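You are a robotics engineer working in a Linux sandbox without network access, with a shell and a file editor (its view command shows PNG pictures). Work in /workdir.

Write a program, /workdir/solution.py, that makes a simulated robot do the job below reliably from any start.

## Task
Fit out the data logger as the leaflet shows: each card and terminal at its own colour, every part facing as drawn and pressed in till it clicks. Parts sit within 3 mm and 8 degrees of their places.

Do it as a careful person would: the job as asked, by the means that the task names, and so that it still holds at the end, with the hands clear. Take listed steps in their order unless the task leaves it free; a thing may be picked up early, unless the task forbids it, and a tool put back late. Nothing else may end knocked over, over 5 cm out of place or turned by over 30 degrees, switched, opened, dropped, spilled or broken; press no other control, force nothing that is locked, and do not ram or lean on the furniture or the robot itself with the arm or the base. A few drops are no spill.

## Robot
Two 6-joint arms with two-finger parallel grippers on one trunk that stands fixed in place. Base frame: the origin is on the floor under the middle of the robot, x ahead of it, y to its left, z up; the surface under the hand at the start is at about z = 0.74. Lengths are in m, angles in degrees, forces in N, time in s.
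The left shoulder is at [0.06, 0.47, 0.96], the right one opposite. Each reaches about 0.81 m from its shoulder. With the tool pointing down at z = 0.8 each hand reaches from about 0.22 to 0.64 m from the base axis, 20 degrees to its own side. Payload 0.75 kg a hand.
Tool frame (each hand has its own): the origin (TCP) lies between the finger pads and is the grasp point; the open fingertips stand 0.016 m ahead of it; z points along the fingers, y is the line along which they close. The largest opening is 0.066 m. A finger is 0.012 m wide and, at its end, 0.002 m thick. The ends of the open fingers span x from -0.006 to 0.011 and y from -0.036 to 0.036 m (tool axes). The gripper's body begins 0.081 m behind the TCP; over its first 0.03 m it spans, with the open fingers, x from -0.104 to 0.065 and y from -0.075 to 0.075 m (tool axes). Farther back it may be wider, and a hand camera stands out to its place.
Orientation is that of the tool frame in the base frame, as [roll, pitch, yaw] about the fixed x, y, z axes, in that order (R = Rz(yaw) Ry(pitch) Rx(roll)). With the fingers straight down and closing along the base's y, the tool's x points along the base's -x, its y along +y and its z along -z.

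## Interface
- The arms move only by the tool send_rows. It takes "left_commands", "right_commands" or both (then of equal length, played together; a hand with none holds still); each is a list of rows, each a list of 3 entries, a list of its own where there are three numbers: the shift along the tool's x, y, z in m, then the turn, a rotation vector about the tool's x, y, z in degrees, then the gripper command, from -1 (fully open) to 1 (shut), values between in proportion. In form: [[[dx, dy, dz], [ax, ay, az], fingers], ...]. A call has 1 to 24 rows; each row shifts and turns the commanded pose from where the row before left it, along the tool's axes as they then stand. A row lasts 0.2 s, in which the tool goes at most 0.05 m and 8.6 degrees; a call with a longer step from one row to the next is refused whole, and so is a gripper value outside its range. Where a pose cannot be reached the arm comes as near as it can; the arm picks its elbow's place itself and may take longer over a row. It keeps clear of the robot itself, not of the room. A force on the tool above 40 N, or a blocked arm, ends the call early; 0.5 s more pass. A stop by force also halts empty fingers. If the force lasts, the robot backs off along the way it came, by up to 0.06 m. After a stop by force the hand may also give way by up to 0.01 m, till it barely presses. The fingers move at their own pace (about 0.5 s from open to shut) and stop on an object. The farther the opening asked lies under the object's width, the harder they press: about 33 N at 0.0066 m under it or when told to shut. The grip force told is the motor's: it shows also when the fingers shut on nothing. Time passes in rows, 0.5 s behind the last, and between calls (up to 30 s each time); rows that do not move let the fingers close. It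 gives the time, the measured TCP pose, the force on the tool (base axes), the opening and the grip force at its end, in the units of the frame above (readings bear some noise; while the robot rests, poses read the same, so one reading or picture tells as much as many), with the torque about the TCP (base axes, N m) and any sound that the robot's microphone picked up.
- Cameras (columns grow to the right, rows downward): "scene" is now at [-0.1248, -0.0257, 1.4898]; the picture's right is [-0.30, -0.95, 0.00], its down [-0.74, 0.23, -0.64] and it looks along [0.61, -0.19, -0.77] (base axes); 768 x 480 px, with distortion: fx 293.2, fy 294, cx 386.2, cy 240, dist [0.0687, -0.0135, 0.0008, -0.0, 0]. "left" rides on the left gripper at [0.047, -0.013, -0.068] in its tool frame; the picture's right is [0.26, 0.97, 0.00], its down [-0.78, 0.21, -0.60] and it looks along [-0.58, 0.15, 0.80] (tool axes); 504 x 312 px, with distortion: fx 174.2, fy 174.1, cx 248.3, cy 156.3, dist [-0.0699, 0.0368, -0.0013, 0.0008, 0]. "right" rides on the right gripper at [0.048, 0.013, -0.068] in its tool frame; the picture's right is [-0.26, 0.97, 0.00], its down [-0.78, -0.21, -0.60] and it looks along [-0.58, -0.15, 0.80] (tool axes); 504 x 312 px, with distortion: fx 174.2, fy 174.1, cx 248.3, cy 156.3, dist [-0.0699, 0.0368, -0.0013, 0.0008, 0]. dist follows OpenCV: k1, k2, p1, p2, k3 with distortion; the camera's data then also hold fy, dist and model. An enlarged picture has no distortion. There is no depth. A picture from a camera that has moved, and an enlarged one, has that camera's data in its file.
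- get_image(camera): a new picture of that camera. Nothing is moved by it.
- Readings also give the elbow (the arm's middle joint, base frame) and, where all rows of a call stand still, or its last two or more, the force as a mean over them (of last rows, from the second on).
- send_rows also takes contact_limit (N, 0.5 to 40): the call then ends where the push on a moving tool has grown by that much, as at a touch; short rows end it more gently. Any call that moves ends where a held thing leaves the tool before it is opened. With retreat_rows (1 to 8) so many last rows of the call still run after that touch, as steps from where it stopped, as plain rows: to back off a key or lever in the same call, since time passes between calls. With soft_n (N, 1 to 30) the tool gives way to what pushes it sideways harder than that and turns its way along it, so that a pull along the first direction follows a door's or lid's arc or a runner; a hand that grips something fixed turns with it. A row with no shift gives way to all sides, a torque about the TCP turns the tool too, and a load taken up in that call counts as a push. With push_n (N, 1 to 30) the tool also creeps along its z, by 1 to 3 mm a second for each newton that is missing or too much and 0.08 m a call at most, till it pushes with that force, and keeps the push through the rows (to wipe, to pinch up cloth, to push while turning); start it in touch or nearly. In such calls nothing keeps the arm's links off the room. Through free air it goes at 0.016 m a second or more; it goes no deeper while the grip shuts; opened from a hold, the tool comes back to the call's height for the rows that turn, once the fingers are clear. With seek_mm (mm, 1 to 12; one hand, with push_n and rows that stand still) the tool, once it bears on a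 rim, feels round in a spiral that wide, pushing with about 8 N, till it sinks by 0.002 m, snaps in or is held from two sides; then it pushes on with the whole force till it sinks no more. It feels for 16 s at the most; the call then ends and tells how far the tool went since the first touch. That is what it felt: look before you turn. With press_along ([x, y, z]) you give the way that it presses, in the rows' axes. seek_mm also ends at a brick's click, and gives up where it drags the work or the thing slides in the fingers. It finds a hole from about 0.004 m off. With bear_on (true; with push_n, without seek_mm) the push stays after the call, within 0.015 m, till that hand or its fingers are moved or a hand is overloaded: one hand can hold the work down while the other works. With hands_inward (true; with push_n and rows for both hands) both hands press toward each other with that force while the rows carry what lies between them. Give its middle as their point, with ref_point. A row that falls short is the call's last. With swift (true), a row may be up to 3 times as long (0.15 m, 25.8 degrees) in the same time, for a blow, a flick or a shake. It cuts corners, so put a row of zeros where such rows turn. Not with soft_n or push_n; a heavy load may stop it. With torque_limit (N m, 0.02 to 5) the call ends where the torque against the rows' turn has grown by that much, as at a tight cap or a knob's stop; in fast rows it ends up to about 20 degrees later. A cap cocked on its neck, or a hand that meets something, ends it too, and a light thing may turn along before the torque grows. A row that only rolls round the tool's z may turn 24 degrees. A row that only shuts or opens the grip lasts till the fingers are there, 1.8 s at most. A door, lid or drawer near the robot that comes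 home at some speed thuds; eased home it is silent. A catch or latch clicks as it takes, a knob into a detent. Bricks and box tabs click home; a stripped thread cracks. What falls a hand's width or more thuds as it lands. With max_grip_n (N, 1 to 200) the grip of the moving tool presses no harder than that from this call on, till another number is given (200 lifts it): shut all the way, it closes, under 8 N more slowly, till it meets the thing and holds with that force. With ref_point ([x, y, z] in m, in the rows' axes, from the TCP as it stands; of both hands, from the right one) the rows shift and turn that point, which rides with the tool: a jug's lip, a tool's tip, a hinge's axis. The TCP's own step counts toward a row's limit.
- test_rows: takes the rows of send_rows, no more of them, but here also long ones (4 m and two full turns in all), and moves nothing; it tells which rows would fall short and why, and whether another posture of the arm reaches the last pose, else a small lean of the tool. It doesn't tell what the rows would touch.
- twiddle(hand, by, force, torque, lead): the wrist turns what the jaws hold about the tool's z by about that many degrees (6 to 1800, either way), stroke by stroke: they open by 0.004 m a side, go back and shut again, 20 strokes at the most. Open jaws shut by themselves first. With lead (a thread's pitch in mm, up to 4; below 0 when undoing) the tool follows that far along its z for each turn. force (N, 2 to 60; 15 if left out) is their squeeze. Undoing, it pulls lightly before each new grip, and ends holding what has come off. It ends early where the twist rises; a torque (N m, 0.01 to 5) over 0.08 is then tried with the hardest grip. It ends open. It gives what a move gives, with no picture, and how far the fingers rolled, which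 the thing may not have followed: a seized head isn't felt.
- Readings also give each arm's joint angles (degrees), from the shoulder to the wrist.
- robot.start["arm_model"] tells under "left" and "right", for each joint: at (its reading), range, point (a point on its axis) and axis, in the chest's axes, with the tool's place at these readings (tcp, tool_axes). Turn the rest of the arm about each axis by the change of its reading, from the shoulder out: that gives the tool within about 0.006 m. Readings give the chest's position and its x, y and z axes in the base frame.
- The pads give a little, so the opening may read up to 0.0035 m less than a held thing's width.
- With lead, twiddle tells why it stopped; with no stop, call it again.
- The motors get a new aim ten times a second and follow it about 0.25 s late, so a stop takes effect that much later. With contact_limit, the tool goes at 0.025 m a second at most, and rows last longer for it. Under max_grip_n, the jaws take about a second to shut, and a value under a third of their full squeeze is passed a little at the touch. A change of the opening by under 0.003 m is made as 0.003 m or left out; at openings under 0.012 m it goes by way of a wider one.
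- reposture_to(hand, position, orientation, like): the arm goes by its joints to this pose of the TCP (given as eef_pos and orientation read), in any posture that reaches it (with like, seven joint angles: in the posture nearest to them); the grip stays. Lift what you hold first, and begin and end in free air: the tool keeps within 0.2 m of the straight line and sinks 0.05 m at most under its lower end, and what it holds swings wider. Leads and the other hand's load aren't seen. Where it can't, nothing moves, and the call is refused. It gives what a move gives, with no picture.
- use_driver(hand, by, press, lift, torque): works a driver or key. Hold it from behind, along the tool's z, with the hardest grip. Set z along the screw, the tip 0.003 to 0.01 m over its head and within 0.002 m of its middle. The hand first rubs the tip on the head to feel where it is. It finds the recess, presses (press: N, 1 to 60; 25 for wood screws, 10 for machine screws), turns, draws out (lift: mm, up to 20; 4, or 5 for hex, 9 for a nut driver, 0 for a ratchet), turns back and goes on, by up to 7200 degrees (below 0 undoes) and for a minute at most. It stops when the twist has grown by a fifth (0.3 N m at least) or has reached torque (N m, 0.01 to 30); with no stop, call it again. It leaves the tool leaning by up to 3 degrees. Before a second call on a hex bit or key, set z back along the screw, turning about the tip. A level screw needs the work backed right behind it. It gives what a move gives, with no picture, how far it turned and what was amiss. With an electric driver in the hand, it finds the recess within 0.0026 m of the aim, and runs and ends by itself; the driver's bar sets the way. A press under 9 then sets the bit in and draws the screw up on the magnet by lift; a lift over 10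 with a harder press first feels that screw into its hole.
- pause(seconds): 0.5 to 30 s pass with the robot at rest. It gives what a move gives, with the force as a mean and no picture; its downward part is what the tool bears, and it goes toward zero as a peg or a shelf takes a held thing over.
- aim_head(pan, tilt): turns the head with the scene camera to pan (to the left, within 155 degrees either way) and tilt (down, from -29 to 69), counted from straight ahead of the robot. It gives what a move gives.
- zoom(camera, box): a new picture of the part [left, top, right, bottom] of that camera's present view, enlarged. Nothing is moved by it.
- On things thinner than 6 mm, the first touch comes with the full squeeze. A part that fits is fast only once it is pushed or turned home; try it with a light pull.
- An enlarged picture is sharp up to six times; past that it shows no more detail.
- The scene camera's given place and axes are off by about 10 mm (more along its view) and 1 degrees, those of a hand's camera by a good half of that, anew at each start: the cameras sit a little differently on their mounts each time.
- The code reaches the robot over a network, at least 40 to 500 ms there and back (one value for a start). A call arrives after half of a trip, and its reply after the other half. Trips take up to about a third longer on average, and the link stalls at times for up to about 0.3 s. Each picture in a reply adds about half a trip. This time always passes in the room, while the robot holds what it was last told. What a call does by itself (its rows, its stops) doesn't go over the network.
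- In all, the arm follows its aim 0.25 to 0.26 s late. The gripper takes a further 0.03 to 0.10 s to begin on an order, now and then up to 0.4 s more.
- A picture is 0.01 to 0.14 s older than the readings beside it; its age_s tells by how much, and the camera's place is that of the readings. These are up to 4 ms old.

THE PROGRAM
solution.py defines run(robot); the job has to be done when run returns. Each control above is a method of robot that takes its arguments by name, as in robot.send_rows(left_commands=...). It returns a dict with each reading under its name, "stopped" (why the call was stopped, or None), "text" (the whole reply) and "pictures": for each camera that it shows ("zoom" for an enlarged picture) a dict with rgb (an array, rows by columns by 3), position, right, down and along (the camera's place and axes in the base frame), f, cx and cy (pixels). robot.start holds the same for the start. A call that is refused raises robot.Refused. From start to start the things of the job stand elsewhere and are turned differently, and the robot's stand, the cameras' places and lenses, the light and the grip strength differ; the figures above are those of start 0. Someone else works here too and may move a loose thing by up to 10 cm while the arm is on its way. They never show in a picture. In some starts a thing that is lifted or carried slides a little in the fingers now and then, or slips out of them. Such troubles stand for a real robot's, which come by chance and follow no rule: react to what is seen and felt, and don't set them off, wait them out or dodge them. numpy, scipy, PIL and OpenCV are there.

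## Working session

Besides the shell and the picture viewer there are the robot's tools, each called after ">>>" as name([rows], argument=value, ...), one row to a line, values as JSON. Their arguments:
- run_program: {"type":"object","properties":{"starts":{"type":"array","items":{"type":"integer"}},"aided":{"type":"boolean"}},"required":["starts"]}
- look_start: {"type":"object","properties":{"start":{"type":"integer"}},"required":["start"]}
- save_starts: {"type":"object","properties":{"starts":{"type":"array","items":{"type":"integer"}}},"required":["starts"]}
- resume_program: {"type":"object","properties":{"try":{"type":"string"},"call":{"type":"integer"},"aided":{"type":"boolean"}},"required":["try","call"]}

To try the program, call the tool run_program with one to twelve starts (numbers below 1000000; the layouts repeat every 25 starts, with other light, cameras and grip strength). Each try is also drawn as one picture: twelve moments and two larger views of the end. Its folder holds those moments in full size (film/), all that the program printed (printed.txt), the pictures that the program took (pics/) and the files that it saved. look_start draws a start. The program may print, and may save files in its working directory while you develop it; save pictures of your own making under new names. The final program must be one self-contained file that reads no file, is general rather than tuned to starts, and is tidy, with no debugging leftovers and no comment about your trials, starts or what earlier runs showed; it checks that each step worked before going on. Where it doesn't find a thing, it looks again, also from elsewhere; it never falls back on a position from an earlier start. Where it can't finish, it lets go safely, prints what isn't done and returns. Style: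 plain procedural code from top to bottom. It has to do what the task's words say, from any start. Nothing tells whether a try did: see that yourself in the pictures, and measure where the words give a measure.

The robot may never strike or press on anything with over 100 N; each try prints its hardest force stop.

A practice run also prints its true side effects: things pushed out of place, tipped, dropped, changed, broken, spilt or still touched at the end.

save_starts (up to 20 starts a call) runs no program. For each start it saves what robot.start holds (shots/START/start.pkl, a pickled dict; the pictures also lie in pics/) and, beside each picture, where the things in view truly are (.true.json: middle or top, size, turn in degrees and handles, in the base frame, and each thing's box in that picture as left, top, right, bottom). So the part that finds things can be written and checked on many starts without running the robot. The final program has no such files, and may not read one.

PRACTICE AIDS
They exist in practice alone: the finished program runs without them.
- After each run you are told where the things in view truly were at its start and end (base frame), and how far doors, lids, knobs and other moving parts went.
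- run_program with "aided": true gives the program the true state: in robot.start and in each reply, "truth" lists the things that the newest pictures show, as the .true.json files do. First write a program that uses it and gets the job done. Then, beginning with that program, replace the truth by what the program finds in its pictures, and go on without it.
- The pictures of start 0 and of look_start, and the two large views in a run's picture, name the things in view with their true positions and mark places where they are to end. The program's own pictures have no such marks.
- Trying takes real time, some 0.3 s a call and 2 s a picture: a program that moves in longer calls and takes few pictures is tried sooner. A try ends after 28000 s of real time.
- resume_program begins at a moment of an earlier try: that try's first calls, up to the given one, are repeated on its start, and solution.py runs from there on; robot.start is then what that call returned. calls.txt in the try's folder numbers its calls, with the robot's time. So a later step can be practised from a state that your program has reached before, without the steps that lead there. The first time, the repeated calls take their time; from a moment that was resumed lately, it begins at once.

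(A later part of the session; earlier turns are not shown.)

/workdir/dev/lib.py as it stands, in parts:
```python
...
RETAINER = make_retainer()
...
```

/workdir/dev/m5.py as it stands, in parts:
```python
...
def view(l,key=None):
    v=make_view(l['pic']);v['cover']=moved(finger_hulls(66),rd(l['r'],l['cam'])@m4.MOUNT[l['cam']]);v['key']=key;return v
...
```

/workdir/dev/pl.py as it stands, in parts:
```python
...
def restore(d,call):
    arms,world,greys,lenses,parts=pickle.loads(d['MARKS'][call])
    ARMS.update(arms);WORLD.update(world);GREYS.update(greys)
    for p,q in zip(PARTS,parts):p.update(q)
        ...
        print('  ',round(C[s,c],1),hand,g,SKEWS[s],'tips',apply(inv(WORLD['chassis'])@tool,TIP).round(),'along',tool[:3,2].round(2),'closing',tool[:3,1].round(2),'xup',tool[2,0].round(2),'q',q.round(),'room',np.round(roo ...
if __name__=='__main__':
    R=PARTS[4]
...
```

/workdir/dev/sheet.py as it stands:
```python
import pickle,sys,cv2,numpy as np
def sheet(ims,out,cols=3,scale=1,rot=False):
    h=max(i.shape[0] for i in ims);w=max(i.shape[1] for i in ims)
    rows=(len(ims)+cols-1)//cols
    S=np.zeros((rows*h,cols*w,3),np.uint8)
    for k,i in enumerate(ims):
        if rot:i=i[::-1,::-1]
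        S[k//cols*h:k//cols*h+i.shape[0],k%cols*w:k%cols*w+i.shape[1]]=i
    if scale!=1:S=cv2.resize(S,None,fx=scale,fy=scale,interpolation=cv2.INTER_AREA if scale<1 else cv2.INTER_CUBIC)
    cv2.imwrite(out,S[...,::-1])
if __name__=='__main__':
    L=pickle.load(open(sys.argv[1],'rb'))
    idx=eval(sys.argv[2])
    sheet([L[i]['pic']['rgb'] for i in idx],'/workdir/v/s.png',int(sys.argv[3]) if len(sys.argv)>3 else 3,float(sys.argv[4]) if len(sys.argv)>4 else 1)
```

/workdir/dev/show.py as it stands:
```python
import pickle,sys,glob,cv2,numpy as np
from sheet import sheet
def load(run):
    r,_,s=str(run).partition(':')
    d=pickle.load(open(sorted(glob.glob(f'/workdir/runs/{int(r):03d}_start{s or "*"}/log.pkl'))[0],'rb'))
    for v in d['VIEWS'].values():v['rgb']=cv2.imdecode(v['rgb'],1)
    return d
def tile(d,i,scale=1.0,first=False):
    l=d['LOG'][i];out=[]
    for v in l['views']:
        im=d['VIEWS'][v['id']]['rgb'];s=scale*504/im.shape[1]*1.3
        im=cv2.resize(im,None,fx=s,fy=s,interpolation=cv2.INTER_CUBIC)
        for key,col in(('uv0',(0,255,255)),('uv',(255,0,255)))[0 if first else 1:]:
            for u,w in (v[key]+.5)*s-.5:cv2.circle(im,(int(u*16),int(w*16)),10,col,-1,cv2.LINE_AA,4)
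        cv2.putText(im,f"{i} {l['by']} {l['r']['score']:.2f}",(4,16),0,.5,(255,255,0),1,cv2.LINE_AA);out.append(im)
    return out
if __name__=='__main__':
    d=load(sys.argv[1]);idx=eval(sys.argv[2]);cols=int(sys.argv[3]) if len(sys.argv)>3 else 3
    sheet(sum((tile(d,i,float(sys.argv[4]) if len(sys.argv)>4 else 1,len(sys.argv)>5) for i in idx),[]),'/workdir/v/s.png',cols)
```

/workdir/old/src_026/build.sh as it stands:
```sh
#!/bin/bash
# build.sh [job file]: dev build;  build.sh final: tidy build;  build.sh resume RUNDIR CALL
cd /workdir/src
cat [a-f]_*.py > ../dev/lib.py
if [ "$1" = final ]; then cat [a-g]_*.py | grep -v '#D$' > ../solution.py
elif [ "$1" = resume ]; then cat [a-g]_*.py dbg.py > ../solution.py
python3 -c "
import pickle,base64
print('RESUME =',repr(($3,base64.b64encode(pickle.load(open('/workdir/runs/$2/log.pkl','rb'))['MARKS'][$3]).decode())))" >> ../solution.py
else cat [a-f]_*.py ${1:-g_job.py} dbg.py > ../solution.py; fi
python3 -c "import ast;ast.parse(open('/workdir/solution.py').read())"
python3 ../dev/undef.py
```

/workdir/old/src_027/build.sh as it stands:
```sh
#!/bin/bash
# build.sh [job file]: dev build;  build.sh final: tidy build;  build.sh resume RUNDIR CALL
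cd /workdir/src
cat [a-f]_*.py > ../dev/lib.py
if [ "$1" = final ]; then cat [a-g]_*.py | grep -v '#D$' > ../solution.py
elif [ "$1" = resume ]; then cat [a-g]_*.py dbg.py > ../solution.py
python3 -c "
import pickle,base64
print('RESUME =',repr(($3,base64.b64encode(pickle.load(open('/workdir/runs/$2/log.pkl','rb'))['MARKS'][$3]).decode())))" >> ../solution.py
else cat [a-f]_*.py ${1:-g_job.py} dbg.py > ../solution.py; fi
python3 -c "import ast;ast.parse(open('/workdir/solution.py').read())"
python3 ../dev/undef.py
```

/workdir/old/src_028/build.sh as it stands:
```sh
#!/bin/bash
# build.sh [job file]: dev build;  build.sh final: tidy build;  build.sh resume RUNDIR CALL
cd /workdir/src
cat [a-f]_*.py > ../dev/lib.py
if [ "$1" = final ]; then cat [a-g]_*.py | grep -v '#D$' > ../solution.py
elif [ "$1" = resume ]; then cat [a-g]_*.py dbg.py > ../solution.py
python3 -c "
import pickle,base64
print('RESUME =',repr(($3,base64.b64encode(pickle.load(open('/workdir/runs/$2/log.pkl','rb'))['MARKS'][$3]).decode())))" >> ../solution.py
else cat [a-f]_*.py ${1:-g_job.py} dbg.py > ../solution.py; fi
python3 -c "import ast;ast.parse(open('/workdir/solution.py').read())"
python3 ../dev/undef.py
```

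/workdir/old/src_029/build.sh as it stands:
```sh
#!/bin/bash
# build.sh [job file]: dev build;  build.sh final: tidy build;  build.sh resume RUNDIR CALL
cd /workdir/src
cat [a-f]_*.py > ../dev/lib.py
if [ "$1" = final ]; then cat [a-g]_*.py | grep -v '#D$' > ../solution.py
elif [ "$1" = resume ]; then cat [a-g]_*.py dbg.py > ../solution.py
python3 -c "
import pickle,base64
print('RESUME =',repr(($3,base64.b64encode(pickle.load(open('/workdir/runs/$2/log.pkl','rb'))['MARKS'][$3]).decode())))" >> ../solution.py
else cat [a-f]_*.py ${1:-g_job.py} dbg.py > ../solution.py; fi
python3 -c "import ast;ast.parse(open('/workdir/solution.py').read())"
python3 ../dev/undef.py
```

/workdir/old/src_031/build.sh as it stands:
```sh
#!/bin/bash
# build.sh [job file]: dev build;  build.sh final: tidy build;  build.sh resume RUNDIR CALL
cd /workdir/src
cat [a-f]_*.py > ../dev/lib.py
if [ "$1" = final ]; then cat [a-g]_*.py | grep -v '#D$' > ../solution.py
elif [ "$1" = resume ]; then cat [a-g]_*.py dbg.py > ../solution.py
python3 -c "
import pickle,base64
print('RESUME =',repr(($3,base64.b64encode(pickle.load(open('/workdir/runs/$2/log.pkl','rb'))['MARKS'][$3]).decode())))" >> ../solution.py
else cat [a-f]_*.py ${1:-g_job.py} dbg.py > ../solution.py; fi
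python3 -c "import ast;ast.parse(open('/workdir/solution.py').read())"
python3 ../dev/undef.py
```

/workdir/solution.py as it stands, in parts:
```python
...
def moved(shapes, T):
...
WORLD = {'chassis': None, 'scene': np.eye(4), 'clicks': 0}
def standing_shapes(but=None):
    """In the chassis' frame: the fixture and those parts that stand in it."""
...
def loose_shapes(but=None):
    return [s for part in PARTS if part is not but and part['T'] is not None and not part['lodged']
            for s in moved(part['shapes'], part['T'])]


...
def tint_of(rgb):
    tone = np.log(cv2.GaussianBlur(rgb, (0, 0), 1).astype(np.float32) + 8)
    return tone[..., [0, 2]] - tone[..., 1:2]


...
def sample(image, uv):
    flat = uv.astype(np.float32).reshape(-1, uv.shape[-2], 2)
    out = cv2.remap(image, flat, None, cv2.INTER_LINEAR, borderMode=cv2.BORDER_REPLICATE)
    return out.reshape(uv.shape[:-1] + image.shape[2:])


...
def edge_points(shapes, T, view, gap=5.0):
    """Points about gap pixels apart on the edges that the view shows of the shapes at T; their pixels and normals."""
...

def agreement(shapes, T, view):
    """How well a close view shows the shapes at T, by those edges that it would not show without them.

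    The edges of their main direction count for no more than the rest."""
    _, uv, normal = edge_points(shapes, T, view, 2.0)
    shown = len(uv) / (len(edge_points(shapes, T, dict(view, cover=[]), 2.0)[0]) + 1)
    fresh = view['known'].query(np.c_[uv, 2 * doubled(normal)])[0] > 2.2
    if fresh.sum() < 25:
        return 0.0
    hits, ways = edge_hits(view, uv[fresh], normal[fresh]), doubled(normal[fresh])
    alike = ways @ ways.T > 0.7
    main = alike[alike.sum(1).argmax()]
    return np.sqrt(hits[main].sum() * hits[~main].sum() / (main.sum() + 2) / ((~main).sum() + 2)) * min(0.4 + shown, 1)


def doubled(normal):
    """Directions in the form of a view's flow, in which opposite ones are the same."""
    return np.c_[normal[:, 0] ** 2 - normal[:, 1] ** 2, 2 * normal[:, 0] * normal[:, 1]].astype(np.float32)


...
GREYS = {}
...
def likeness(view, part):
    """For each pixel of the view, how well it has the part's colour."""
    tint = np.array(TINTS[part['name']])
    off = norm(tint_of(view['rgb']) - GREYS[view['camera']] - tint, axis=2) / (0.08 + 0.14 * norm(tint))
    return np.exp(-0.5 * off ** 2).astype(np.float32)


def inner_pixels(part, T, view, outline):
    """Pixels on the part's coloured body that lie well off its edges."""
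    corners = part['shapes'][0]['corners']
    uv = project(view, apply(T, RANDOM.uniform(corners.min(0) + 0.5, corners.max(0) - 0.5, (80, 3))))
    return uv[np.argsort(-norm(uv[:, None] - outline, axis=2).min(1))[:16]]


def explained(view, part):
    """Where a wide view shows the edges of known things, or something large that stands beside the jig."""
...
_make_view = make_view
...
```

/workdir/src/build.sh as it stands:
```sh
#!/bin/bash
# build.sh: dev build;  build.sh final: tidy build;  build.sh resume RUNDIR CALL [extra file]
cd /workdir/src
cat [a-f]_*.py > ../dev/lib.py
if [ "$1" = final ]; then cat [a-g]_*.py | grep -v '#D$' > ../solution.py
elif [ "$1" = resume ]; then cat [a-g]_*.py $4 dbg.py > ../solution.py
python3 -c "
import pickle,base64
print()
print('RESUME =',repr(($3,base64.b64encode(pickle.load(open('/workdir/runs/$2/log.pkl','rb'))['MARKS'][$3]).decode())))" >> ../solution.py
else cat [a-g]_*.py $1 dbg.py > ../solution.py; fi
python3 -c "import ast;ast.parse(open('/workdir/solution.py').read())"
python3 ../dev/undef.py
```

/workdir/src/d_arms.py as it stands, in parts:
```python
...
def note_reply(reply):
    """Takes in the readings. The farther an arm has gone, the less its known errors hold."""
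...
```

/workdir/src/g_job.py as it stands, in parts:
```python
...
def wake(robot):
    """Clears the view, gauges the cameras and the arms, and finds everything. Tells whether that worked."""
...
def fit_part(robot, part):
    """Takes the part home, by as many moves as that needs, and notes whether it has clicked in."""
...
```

```bash
cd /workdir/src; cat > x2.py <<'E'


def run(robot):
    wake(robot)
    note_reply(robot.pause(seconds=0.5))
    fit_part(robot, RETAINER)
E
./build.sh resume 031_start20 438 x2.py
```

```text
unused globals ['make_card', 'make_terminal']
```

>>> resume_program(try="031_start20", call=438)

```text
start 20: the program ran to its end; ended at 768 s after 208 calls; force stops 0; side effects: none; picture: runs/036_start20/film.png
truly, at the start (base frame, m): power card middle [0.543, 0.187, 0.785], turned -90.0 degrees; processor card middle [0.543, 0.267, 0.785], turned -90.0 degrees; input card middle [0.543, 0.147, 0.785], turned -90.0 degrees; memory card middle [0.543, 0.227, 0.785], turned -90.0 degrees; card retainer middle [0.657, -0.15, 0.752], turned 100.0 degrees; radio module middle [0.544, -0.279, 0.76], turned -42.0 degrees; two way terminal middle [0.307, -0.077, 0.746], turned -13.0 degrees; three way terminal middle [0.364, -0.116, 0.746], turned 131.0 degrees; four way terminal middle [0.416, -0.245, 0.754], turned 23.0 degrees; logger chassis middle [0.543, 0.005, 0.793], turned -90.0 degrees; logger assembly jig middle [0.535, 0.005, 0.755], turned -90.0 degrees
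truly, at the end (base frame, m): power card middle [0.564, 0.066, 0.807], turned -90.0 degrees; processor card middle [0.564, 0.038, 0.807], turned -90.0 degrees; input card middle [0.564, 0.009, 0.807], turned -90.0 degrees; memory card middle [0.564, -0.018, 0.807], turned -89.0 degrees; card retainer middle [0.588, 0.024, 0.836], turned 90.0 degrees; radio module middle [0.544, -0.28, 0.76], turned -42.0 degrees; two way terminal middle [0.307, -0.077, 0.746], turned -13.0 degrees; three way terminal middle [0.364, -0.116, 0.746], turned 131.0 degrees; four way terminal middle [0.416, -0.245, 0.754], turned 23.0 degrees; red work t-shirt middle [0.527, -0.462, 0.784], its own corners (two of the hem, then the upper outer ends) [[0.433, -0.47, 0.743], [0.537, -0.444, 0.742], [0.446, -0.587, 0.752], [0.459, -0.403, 0.741]], the middle of its top edge [0.636, -0.494, 0.744], 12% lying open
                                                                                                                                                                                                                                                                                                                                                                                                                                                                                                                                                                                                                                                                                                                                                                                                                                                                                                                                                                                                                                                                                                                                                                                                                                                                                                                                                                                                                                                                                                                                                       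                                                                                                                                                                                                                                                                                                                                                                                                                                                                                                                                                                                                                                                                                                                                                                                                                                                                                                                     .
cpu 36 pictures 40 calls 646 not done ['radio module', 'two way terminal', 'three way terminal', 'four way terminal']
```

```bash
cd /workdir; cat > dev/br.sh <<'E'
#!/bin/bash
cut -c1-150 /workdir/runs/$1/printed.txt | grep -vE '^ *(\[[0-9]+\])? +(sink|feel|slide)|travel|bearings|  held|glid|misfit|chassis alone|scores|twins|^ *\.?$|tips'
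E
chmod +x dev/br.sh; dev/br.sh 036_start20; src/build.sh resume 031_start20 487 x2.py
```

```text
-- call 439 cpu 1
  found card retainer 0.63 [ 666.9 -166.6  750.5] [-176.  -11.   32.] False inf
  drag? cost inf
  drag 6.5 [ 677. -232.  752.] [ 10. -79.   0.] [ 0.5   0.   -0.87]
 [33]  seen [-1.6 -2.6 -0.3  0.4 -0.5  0.6] [0.7] 0.58
    tow 20.0 [-1.8 -1.1 -0.5] [6.9 6.  7. ]
    tow 30.0 [-2.6 -2.8 -0.9] [6.4 7.6 6.6]
    tow 40.0 [-4.1 -5.  -1.4] [4.3 8.2 8.6]
    tow 50.0 [ -2.6 -18.2  -2.4] [5.6 8.1 6.1]
    tow 60.0 [ -1.2 -26.5  -2.2] [6.4 8.6 6.6]
    tow 70.0 [  0.7 -37.   -2.4] [7.4 7.6 6.4]
    tow 80.0 [  1.2 -37.7  -2.3] [5.5 9.6 6.7]
    tow 90.0 [  4.2 -52.6  -2.1] [8.  8.1 6.1]
    tow 100.0 [  5.4 -59.5  -2.3] [4.9 8.2 7.5]
    tow 110.0 [  8.1 -73.1  -2.2] [8.4 8.8 5.2]
    tow 120.0 [  9.8 -83.4  -2.4] [4.5 7.1 6.8]
-- call 485 cpu 27
  found card retainer 0.75 [ 682.1 -247.   745.6] [   0.    1. -174.] False inf
  drag? cost 5.6
  plan card retainer 17.0 5.6 (0, -20) [330.  60. 740.]
 [37]  seen [ 0.8 -2.7  0.2 -0.5 -1.4 -1.1] [0.77] 0.76
  at grip [ 0.2  0.2 -2.8] [-0.3  1.4  0.1]
  gripped 14.1 of 14
  down [ 0.6 -0.6] [-1.4 -3.9  5.5]
-- call 539 cpu 29
  found card retainer 0.73 [326.9  57.  745.2] [   1.   -0. -179.] False inf
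  drag? cost 0.0
  plan card retainer 6.2 2.5 (0, 0) home
 [46]  seen [3.9 2.4 0.4 1.8 3.7 0.4] [0.84] 0.8
  at grip [-0.5  0.4 -0.1] [ 0.4  0.3 -0.2]
  gripped 12.9 of 14
  slid 12.7 of 6.2 effort 0 [ 5.8 -1.2 -2.9] [ 0.7 -1.6]
  slid 6.2 of 6.3 effort 1.0 [ 1.1 -0.6 -4.4] [-0.7  0.2]
  heard snap
cpu 36 pictures 40 calls 646 not done ['radio module', 'two way terminal', 'three way terminal', 'four way terminal']
unused globals ['make_card', 'make_terminal']
```

>>> resume_program(try="031_start20", call=487)

```text
start 20: the program ran to its end; ended at 1132 s after 272 calls; force stops 0; side effects: none; picture: runs/037_start20/film.png
truly, at the start (base frame, m): power card middle [0.543, 0.187, 0.785], turned -90.0 degrees; processor card middle [0.543, 0.267, 0.785], turned -90.0 degrees; input card middle [0.543, 0.147, 0.785], turned -90.0 degrees; memory card middle [0.543, 0.227, 0.785], turned -90.0 degrees; card retainer middle [0.657, -0.15, 0.752], turned 100.0 degrees; radio module middle [0.544, -0.279, 0.76], turned -42.0 degrees; two way terminal middle [0.307, -0.077, 0.746], turned -13.0 degrees; three way terminal middle [0.364, -0.116, 0.746], turned 131.0 degrees; four way terminal middle [0.416, -0.245, 0.754], turned 23.0 degrees; logger chassis middle [0.543, 0.005, 0.793], turned -90.0 degrees; logger assembly jig middle [0.535, 0.005, 0.755], turned -90.0 degrees
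truly, at the end (base frame, m): power card middle [0.564, 0.066, 0.808], turned -90.0 degrees; processor card middle [0.564, 0.038, 0.807], turned -90.0 degrees; input card middle [0.564, 0.01, 0.807], turned -90.0 degrees; memory card middle [0.564, -0.018, 0.807], turned -89.0 degrees; card retainer middle [0.672, -0.148, 0.747], turned 87.0 degrees; radio module middle [0.544, -0.28, 0.76], turned -42.0 degrees; two way terminal middle [0.307, -0.077, 0.746], turned -13.0 degrees; three way terminal middle [0.364, -0.116, 0.746], turned 131.0 degrees; four way terminal middle [0.416, -0.245, 0.754], turned 23.0 degrees; red work t-shirt middle [0.527, -0.462, 0.784], its own corners (two of the hem, then the upper outer ends) [[0.433, -0.47, 0.743], [0.537, -0.444, 0.742], [0.446, -0.587, 0.752], [0.459, -0.403, 0.741]], the middle of its top edge [0.636, -0.494, 0.744], 12% lying open
                                                                                                                                                                                                                                                                                                                                                                                                                                                                                                                                                                                                                                                                                                                                                                                                                                                                                                                                                                                                                                                                                                                                                                                                                                                                                                                                                                                                                                                                                                                                                       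                                                                                                                                                                                                                                                                                                                                                                                                                                                                                                                                                                                                                                                                                                                                                                                                                                                                                                  .
cpu 338 pictures 173 calls 759 not done ['card retainer', 'radio module', 'two way terminal', 'three way terminal', 'four way terminal']
```

```bash
cd /workdir; dev/br.sh 037_start20
```

```text
-- call 488 cpu 1
  found card retainer 0.41 [421.2 -15.1 755.4] [ 31.  -0. 177.] False inf
  drag? cost 0.9
  plan card retainer 12.5 1.0 (0, 0) [330.  60. 740.]
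 [36]  seen [ 4.6  0.6 -2.3  1.1  5.4 -0.1] [0.44] 0.15
-- call 506 cpu 27
  found card retainer 0.42 [428.1  36.5 753.1] [-0. -0. -1.] False inf
  drag? cost 0.0
  plan card retainer 6.2 2.5 (0, 0) home
 [106]  seen [ 1.4  0.3 -5.6  2.1  4.6 -0.2] [0.51] 0.29
  at grip [ 3.3 -1.   5.1] [-0.  -0.3  0.1]
  width 27.0
-- call 551 cpu 76
  found card retainer 0.6 [ 674.8 -163.3  747.3] [ 3. 90. -3.] False inf
  drag? cost inf
  drag 20.4 [ 672. -208.  754.] [20. -1.  0.] [ 0.64  0.   -0.77]
 [175]  seen [ 1.5 -2.3  3.6 -1.6 -0.7 -0.5] [0.81] 0.63
    tow 20.0 [18.2  0.4 -6.1] [-8.6 -5.4  2.1]
-- call 596 cpu 128
  found card retainer 0.4 [427.5 -30.7 760.1] [ -1.  -8. 179.] False inf
  drag? cost 0.0
  plan card retainer 5.0 1.4 (0, 0) home
 [278]  seen [ 2.1  1.8 -4.9 -0.3  7.2 -0.1] [0.33] 0.17
-- call 644 cpu 197
cpu 338 pictures 173 calls 759 not done ['card retainer', 'radio module', 'two way terminal', 'three way terminal', 'four way terminal']
```

```bash
cd /workdir/dev; awk '/-- call 551/,/-- call 596/' ../runs/037_start20/printed.txt | cut -c1-170; python3 - <<'E'
import pickle
d=pickle.load(open('/workdir/runs/037_start20/log.pkl','rb'))
for i,l in enumerate(d['LOG'][:37]): print(i,l['by'],round(l['r']['score'],2),l['r']['T'][:3,3].round(), l['views'][0]['id'])
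E
python3 show.py 37:20 "[34,36,106,175]" 2 1.0 >/dev/null 2>&1
```

```text
-- call 551 cpu 76
 [107] [108]  scores card retainer [0.32]
  scores card retainer [0.31 0.3  0.26 0.04 0.05 0.15 0.08 0.2  0.04 0.08 0.11 0.09 0.05 0.04]
  travel right [36. 34. 59.  1. 86.  4.] lift [0. 0. 0. 0.] short 0.0
 [142]  bearings right [-0.5  0.1 -0.1 -0.   0.  -0.1] 0.51 prior [3.4 3.5 3.9 0.9 0.9 0.8]
 [143]  scores card retainer [0.12 0.03 0.04 0.32 0.46 0.4  0.32 0.04 0.4  0.   0.31 0.04 0.04 0.2 ]
  found card retainer 0.6 [ 674.8 -163.3  747.3] [ 3. 90. -3.] False inf
  travel right [ -0. -21. 117.   1.  83.  -2.] lift [0. 0. 0. 0.] short 0.0
  drag? cost inf
  drag 20.4 [ 672. -208.  754.] [20. -1.  0.] [ 0.64  0.   -0.77]
  travel right [  30.   53.   65.  -37.   30. -125.] lift [ 0.  0. -5.  0.] short 0.0
 [175]  seen [ 1.5 -2.3  3.6 -1.6 -0.7 -0.5] [0.81] 0.63
    sink [ 2.1 14.7] [-1.7  1.2 14.7] [-0.1  0.4 -0.2] [-7.  -4.9  1.6] [-0.2 -0.6 -0.5 -0.1 -0.4 -0.1]
    sink [ 2.1 11.9] [ 1.9  0.9 11.9] [ 0.3 -0.2  0.3] [ 1.2 -0.2  2.1] [-0.1 -0.5 -0.3 -0.1 -0.   0.2]
    sink [1.2 6.8] [1.2 0.1 6.8] [ 0.2 -0.1  0.2] [-0.7 -0.9  1.2] [ 0.1 -0.3 -0.5  0.1  0.2 -0. ]
    sink [0.9 0.1] [ 0.1 -0.9  0.1] [ 0.1  0.1 -0.1] [-2.3 -1.7  2.3] [ 0.1 -0.4 -0.6  0.3  0.3 -0.4]
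    sink [ 1.  -0.1] [ 0.  -1.  -0.1] [ 0.1  0.1 -0.1] [-1.8 -0.7  1.5] [ 0.2 -0.3 -0.6  0.3  0.3 -0.4]
    sink [ 0.5 -0.6] [-0.5  0.2 -0.6] [ 0.1  0.2 -0. ] [-3.5 -2.2  2.4] [ 0.1 -0.4 -0.6 -0.   0.1 -0.2]
    sink [ 1.7 10.8] [-1.7 -0.4 10.8] [-0.1  0.5 -0.1] [-4.1 -2.8  2.2] [-0.  -0.5 -0.6 -0.3 -0.2 -0. ]
    sink [1.9 8.6] [-1.8 -0.6  8.6] [-0.2  0.6 -0. ] [-6.2 -3.8  4.1] [-0.  -0.3 -0.7 -0.6 -0.5  0.3]
    sink [0.7 8.3] [0.6 0.3 8.3] [0.1 0.  0.5] [-7.7 -4.6  5.4] [ 0.1 -0.1 -0.8 -0.5 -0.   0.6]
    tow 20.0 [18.2  0.4 -6.1] [-8.6 -5.4  2.1]
  glid 30 [ 0.7  1.  31.2] [ 0.3 -0.  -0. ] 57.0
  travel right [ -0. -21. 117.   1.  83.  -2.] lift [0. 0. 0. 0.] short 0.0
-- call 596 cpu 128
0 track_chassis 0.56 [550. -11. 748.] 0
1 confirm 0.75 [ 671. -164.  748.] 1
2 confirm 0.75 [ 671. -164.  748.] 1
3 confirm 0.42 [430. -17. 740.] 4
4 confirm 0.63 [426. -17. 742.] 4
5 confirm 0.43 [432. -15. 737.] 4
6 confirm 0.66 [428. -15. 739.] 4
7 confirm 0.28 [432.   8. 736.] 4
8 confirm 0.56 [436.   9. 733.] 4
9 confirm 0.14 [ 661. -224.  744.] 5
10 confirm 0.37 [ 661. -223.  748.] 5
11 confirm 0.2 [ 422. -230.  748.] 6
12 confirm 0.53 [ 422. -233.  749.] 6
13 confirm 0.14 [ 660. -215.  756.] 5
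14 confirm 0.42 [ 660. -213.  755.] 5
15 confirm 0.42 [431.  25. 739.] 4
16 confirm 0.61 [427.  25. 741.] 4
17 confirm 0.28 [228. -78. 752.] 7
18 confirm 0.3 [228. -79. 753.] 7
19 confirm 0.16 [ 662. -202.  745.] 5
20 confirm 0.36 [ 662. -200.  744.] 5
21 confirm 0.19 [ 543. -114.  750.] 8
22 confirm 0.33 [ 546. -113.  751.] 8
23 confirm 0.28 [ 217. -298.  748.] 9
24 confirm 0.28 [ 217. -299.  748.] 9
25 confirm 0.43 [430. -44. 739.] 4
26 confirm 0.62 [427. -44. 740.] 4
27 confirm 0.29 [429. 189. 745.] 10
28 confirm 0.56 [429. 189. 745.] 10
29 confirm 0.27 [ 225. -244.  744.] 9
30 confirm 0.28 [ 225. -244.  744.] 9
31 confirm 0.65 [428. -15. 739.] 4
32 confirm 0.65 [428. -15. 739.] 4
33 confirm 0.47 [426. -16. 737.] 4
34 confirm 0.54 [423. -15. 736.] 4
35 take_bearings 0.55 [550.  -8. 750.] 11
36 see_loose 0.46 [424. -14. 749.] 12
```

View /workdir/v/s.png

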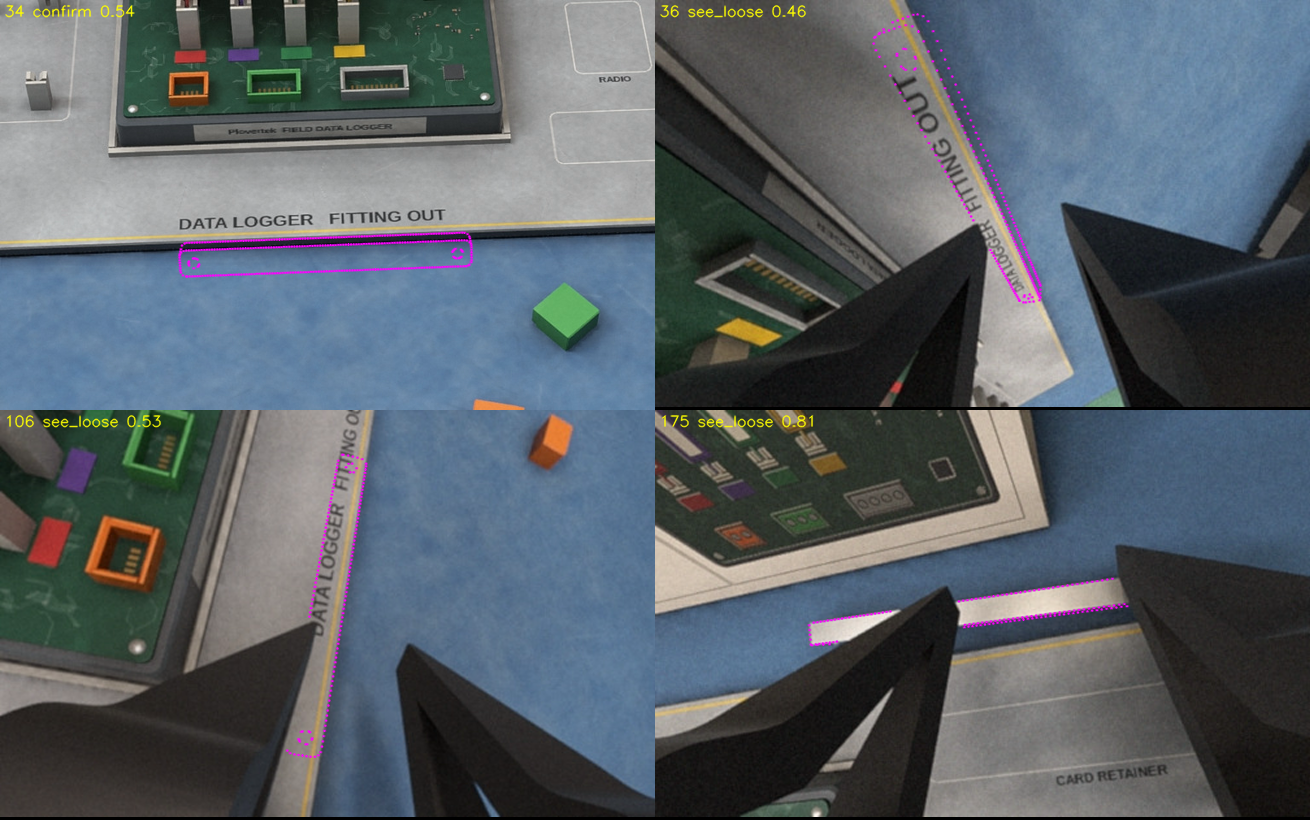

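```bash
cd /workdir/dev; grep -m3 scores ../runs/037_start20/printed.txt; cat > q2.py <<'E'
from pl import *
import solution as S
d=load('037:20');restore(d,488);R=RETAINER
def view_of(i):
    v=d['VIEWS'][i];return S._make_view(v['camera'],v,v['T'])
def close(view,part):
    others = moved(standing_shapes(part), WORLD['chassis']) + loose_shapes(part)
    _, uv, normal = edge_points(others, np.eye(4), view, 1.5)
    return dict(view, cover=view['cover'] + others[1:], known=cKDTree(np.c_[uv, 2 * doubled(normal)]))
if __name__=='__main__':
    T=d['LOG'][1]['r']['T'];v=close(view_of(1),R)
    outline = edge_points(R['rough'], T, dict(v, cover=[]), 3)[1]
    px=inner_pixels(R, T, v, outline)
    print('agreement',agreement(R['rough'],T,v),'like',sample(likeness(v,R),px[None]).round(2), sample(tint_of(v['rgb'])-GREYS['scene'],px[None]).round(2), sample(v['rgb'],px[None]))
    w=view_of(2);im=w['rgb'].copy()
    ex=explained(w,R);lk=likeness(w,R)
    from sheet import sheet
    a=im.copy();a[ex>0]//=2
    sheet([cv2.resize(x,None,fx=1.5,fy=1.5) for x in (v['rgb'][:,:],a,np.dstack([(lk*255).astype(np.uint8)]*3),np.dstack([(likeness(v,R)*255).astype(np.uint8)]*3))],'/workdir/v/s.png',2)
E
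python3 q2.py 2>&1 | tail -60 | tr '\n' ' ' | cut -c1-1500
```

```text
 [0] [1]  scores card retainer [0.21]
  scores card retainer [0.36 0.34 0.22 0.03 0.23 0.06 0.28 0.04 0.03 0.12 0.1  0.33 0.19 0.04]
 [37] [38]  scores card retainer [0.35]
agreement 0.7004334195856458 like [[0.   0.   0.   0.   0.   0.   0.   0.   0.   0.   0.   0.   0.   0.   0.86 0.94]] [[[-0.28  0.24]   [-0.24  0.21]   [-0.21  0.19]   [-0.25  0.21]   [-0.26  0.22]   [-0.25  0.22]   [-0.19  0.18]   [-0.26  0.22]   [-0.23  0.21]   [-0.23  0.22]   [-0.26  0.22]   [-0.23  0.22]   [-0.27  0.24]   [-0.25  0.21]   [ 0.02 -0.09]   [ 0.03 -0.07]]] [[[ 50  69  90]   [ 44  59  75]   [ 44  57  70]   [ 46  61  77]   [ 47  64  82]   [ 46  62  79]   [ 42  53  65]   [ 43  59  76]   [ 44  58  74]   [ 41  55  73]   [ 42  58  74]   [ 41  54  69]   [ 51  70  91]   [ 49  65  81]   [101  99  91]   [105 102  94]]] 
```

View /workdir/v/s.png

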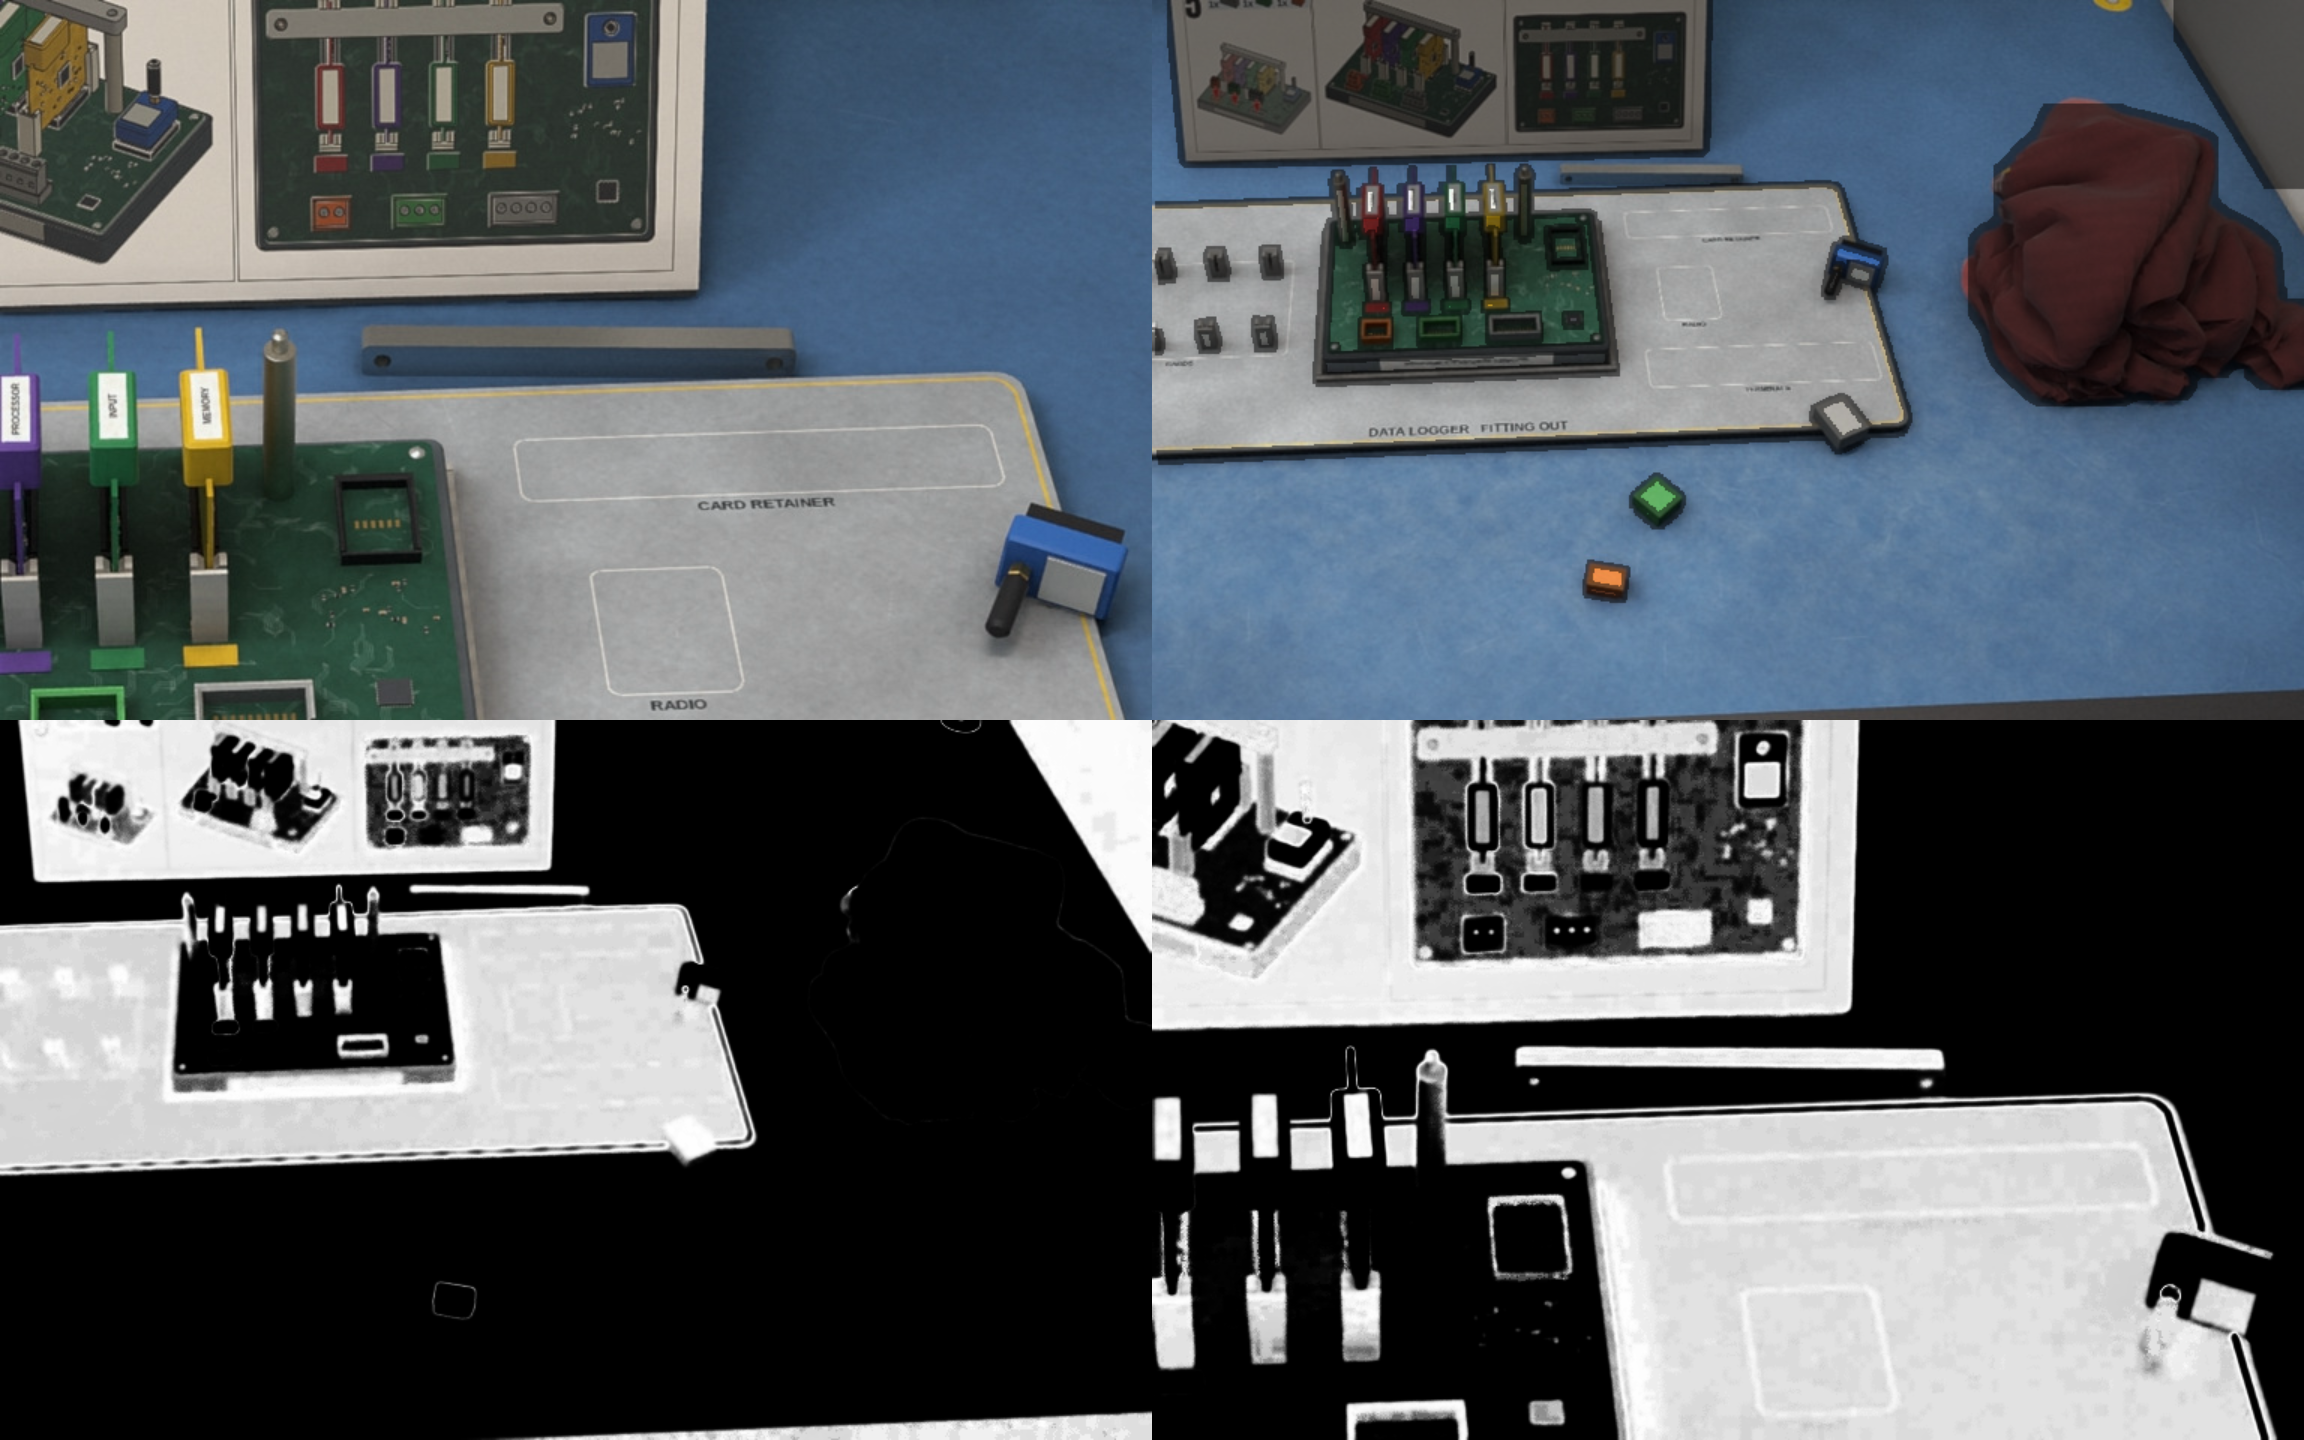

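```bash
cd /workdir; for f in fz fc f3 s3 rs cs; do echo "--- $f"; head -c 700 dev/$f.py; echo; done; ls shots | head -30
```

```text
--- fz
import re,sys,numpy as np
for r in sys.argv[1:]:
    rows=[]
    for l in open(f'/workdir/runs/{r}/printed.txt'):
        if l.startswith('    sink'):
            v=[float(x) for x in re.findall(r'-?\d+\.?\d*',l)]
            rows.append(v)
        else: rows.append(None)
    A=np.array([b+[a[1]-b[1]] for a,b in zip(rows,rows[1:]) if a and b and len(b)==17 and len(a)==17])
    m=(A[:,-1]>2.0)&(A[:,-1]<12)
    print(r,len(A),m.sum(),'Fz pct',np.percentile(A[m,10],[5,25,50,75,90,97]).round(1),'c-q sh',np.percentile(A[m,12],[5,25,50,75,95]).round(1),'el',np.percentile(A[m,13],[5,25,50,75,95]).round(1))

--- fc
import sys
from show import *
import lib as L
def draw(v,shapes,s=1.45):
    im=cv2.resize(v['rgb'],None,fx=s,fy=s,interpolation=cv2.INTER_CUBIC)
    im=(255*(im/255.)**0.6).astype(np.uint8)
    tool=v['T']@np.linalg.inv(v['mount'])
    view=dict(T=v['T'],f=v['f'],c=np.array([v['cx'],v['cy']]))
    for sh in shapes:
        for e in sh['edges']:
            P=L.apply(tool,np.linspace(e[0],e[1],30));Q=L.apply(np.linalg.inv(v['T']),P)
            uv=(L.project(view,P[Q[:,2]>3])+.5)*s-.5
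            if len(uv)>1:cv2.polylines(im,[(uv.clip(-3e3,3e3)*16).astype(np.int32)],False,(255,0,255),1,cv2.LINE_AA,4)
    return im
ims=[]
for run,idx in (('25:3',[118,137]),('25:0',[135,125]),('25:7',[100,150
--- f3
from ex import *
from lib import *
np.set_printoptions(precision=2,suppress=True,linewidth=200)
def tau(r):
    J=jacobian(r['hand'],r['q']);return np.degrees(J[:3].T@r['W'][:3])/1000+J[3:].T@r['W'][3:]
D=load(24,1)['EXTRA']['data']
g=D[45:75];q0=g[0]['q']
for r in g: print((r['c']-q0)[1:3],(r['q']-q0)[1:3],'e',(r['c']-r['q'])[1:3],'tau',-tau(r)[1:3],r['W'][:3])
print()
g=[r for r in D[90:] if r['hand']=='left'][:50];q0=g[0]['q']
for r in g: print(r['tag'],'q',(r['q']-q0)[1:3],'e',(r['c']-r['q'])[1:3],'tau',-tau(r)[1:3],r['W'][:3],r.get('F',''))

--- s3
from s2 import *
ims=[]
for s,i in [(3,16),(3,17),(3,20),(7,22),(7,23),(10,21),(10,22),(7,21),(10,19)]:
    d,vs=setup(20,s)
    e=[e for e in d['EXTRA'] if e['id']==i][0];part=[p for p in PARTS if p['name']==e['name']][0]
    T=pickle.load(open(f's2_{[x[1] for x in SETS].index(s)%2}.pkl','rb'))[s,e['name']][0]
    w=part['corners'][:,1].max()
    r=locate([box(-6,6,-w,w,0,23)],T,[e['view']],doubt([5,5,5,7,7,7]),middle_of(part,T),8000)
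    r=locate(part['shapes'],r['T'],[e['view']],doubt([1,1,1,2,2,2]),middle_of(part,r['T']))
    print(s,i,r['score'],r['T'][2,:3],middle_of(part,r['T'])-middle_of(part,T))
    uv=edge_points(part['shapes'],r['T'],e['view'],3)[1]
    im=(255*(e['view']['rgb']/2
--- rs
# rs.py RUN : pick error along the sight against the gap under the part
from show import *
from lib import *
np.set_printoptions(precision=1,suppress=True,linewidth=200)
PN={p['name']:p for p in PARTS}
def mkview(d,l):
    v=d['VIEWS'][l['views'][0]['id']]
    T=l['views'][0]['T']
    cover=moved(finger_shapes(v['width']),T@inv(v['mount']))
    return make_view(v['camera'],v,T,cover)
def picks(run):
  for f in sorted(glob.glob('/workdir/runs/%03d_*/log.pkl'%run)):
    s=f.split('start')[1].split('/')[0]; d=load(f'{run}:{s}'); L=d['LOG']
    i=0
    while i<len(L):
        if L[i]['by']=='see_loose':
            j=i
            while j<len(L) and L[j]['by']=='see_loose': j+=1
            k=j

--- cs
# cs.py RUNS : pose of a held part against its home at the look after each descent
from show import *
from lib import *
np.set_printoptions(precision=1,suppress=True,linewidth=200)
PN={p['name']:p for p in PARTS}
kind=sys.argv[1]
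for run in map(int,sys.argv[2:]):
  for f in sorted(glob.glob('/workdir/runs/%03d_*/log.pkl'%run)):
    s=f.split('start')[1].split('/')[0]; d=pickle.load(open(f,'rb')); L=d['LOG']
    i=0;last=None
    while i<len(L):
        if L[i]['by']=='take_bearings': C=L[i]['T'];bx=L[i]['r']['x']
        if L[i]['by']=='see_held':
            j=i
            while j<len(L) and L[j]['by']=='see_held' and L[j]['views'][0]['id']==L[i]['views'][0]['id']: j+=1
            p=PN[L[
0
1
10
100
101
102
103
104
105
106
107
108
109
11
110
111
112
113
114
115
116
117
118
13
2
3
4
5
6
7
```

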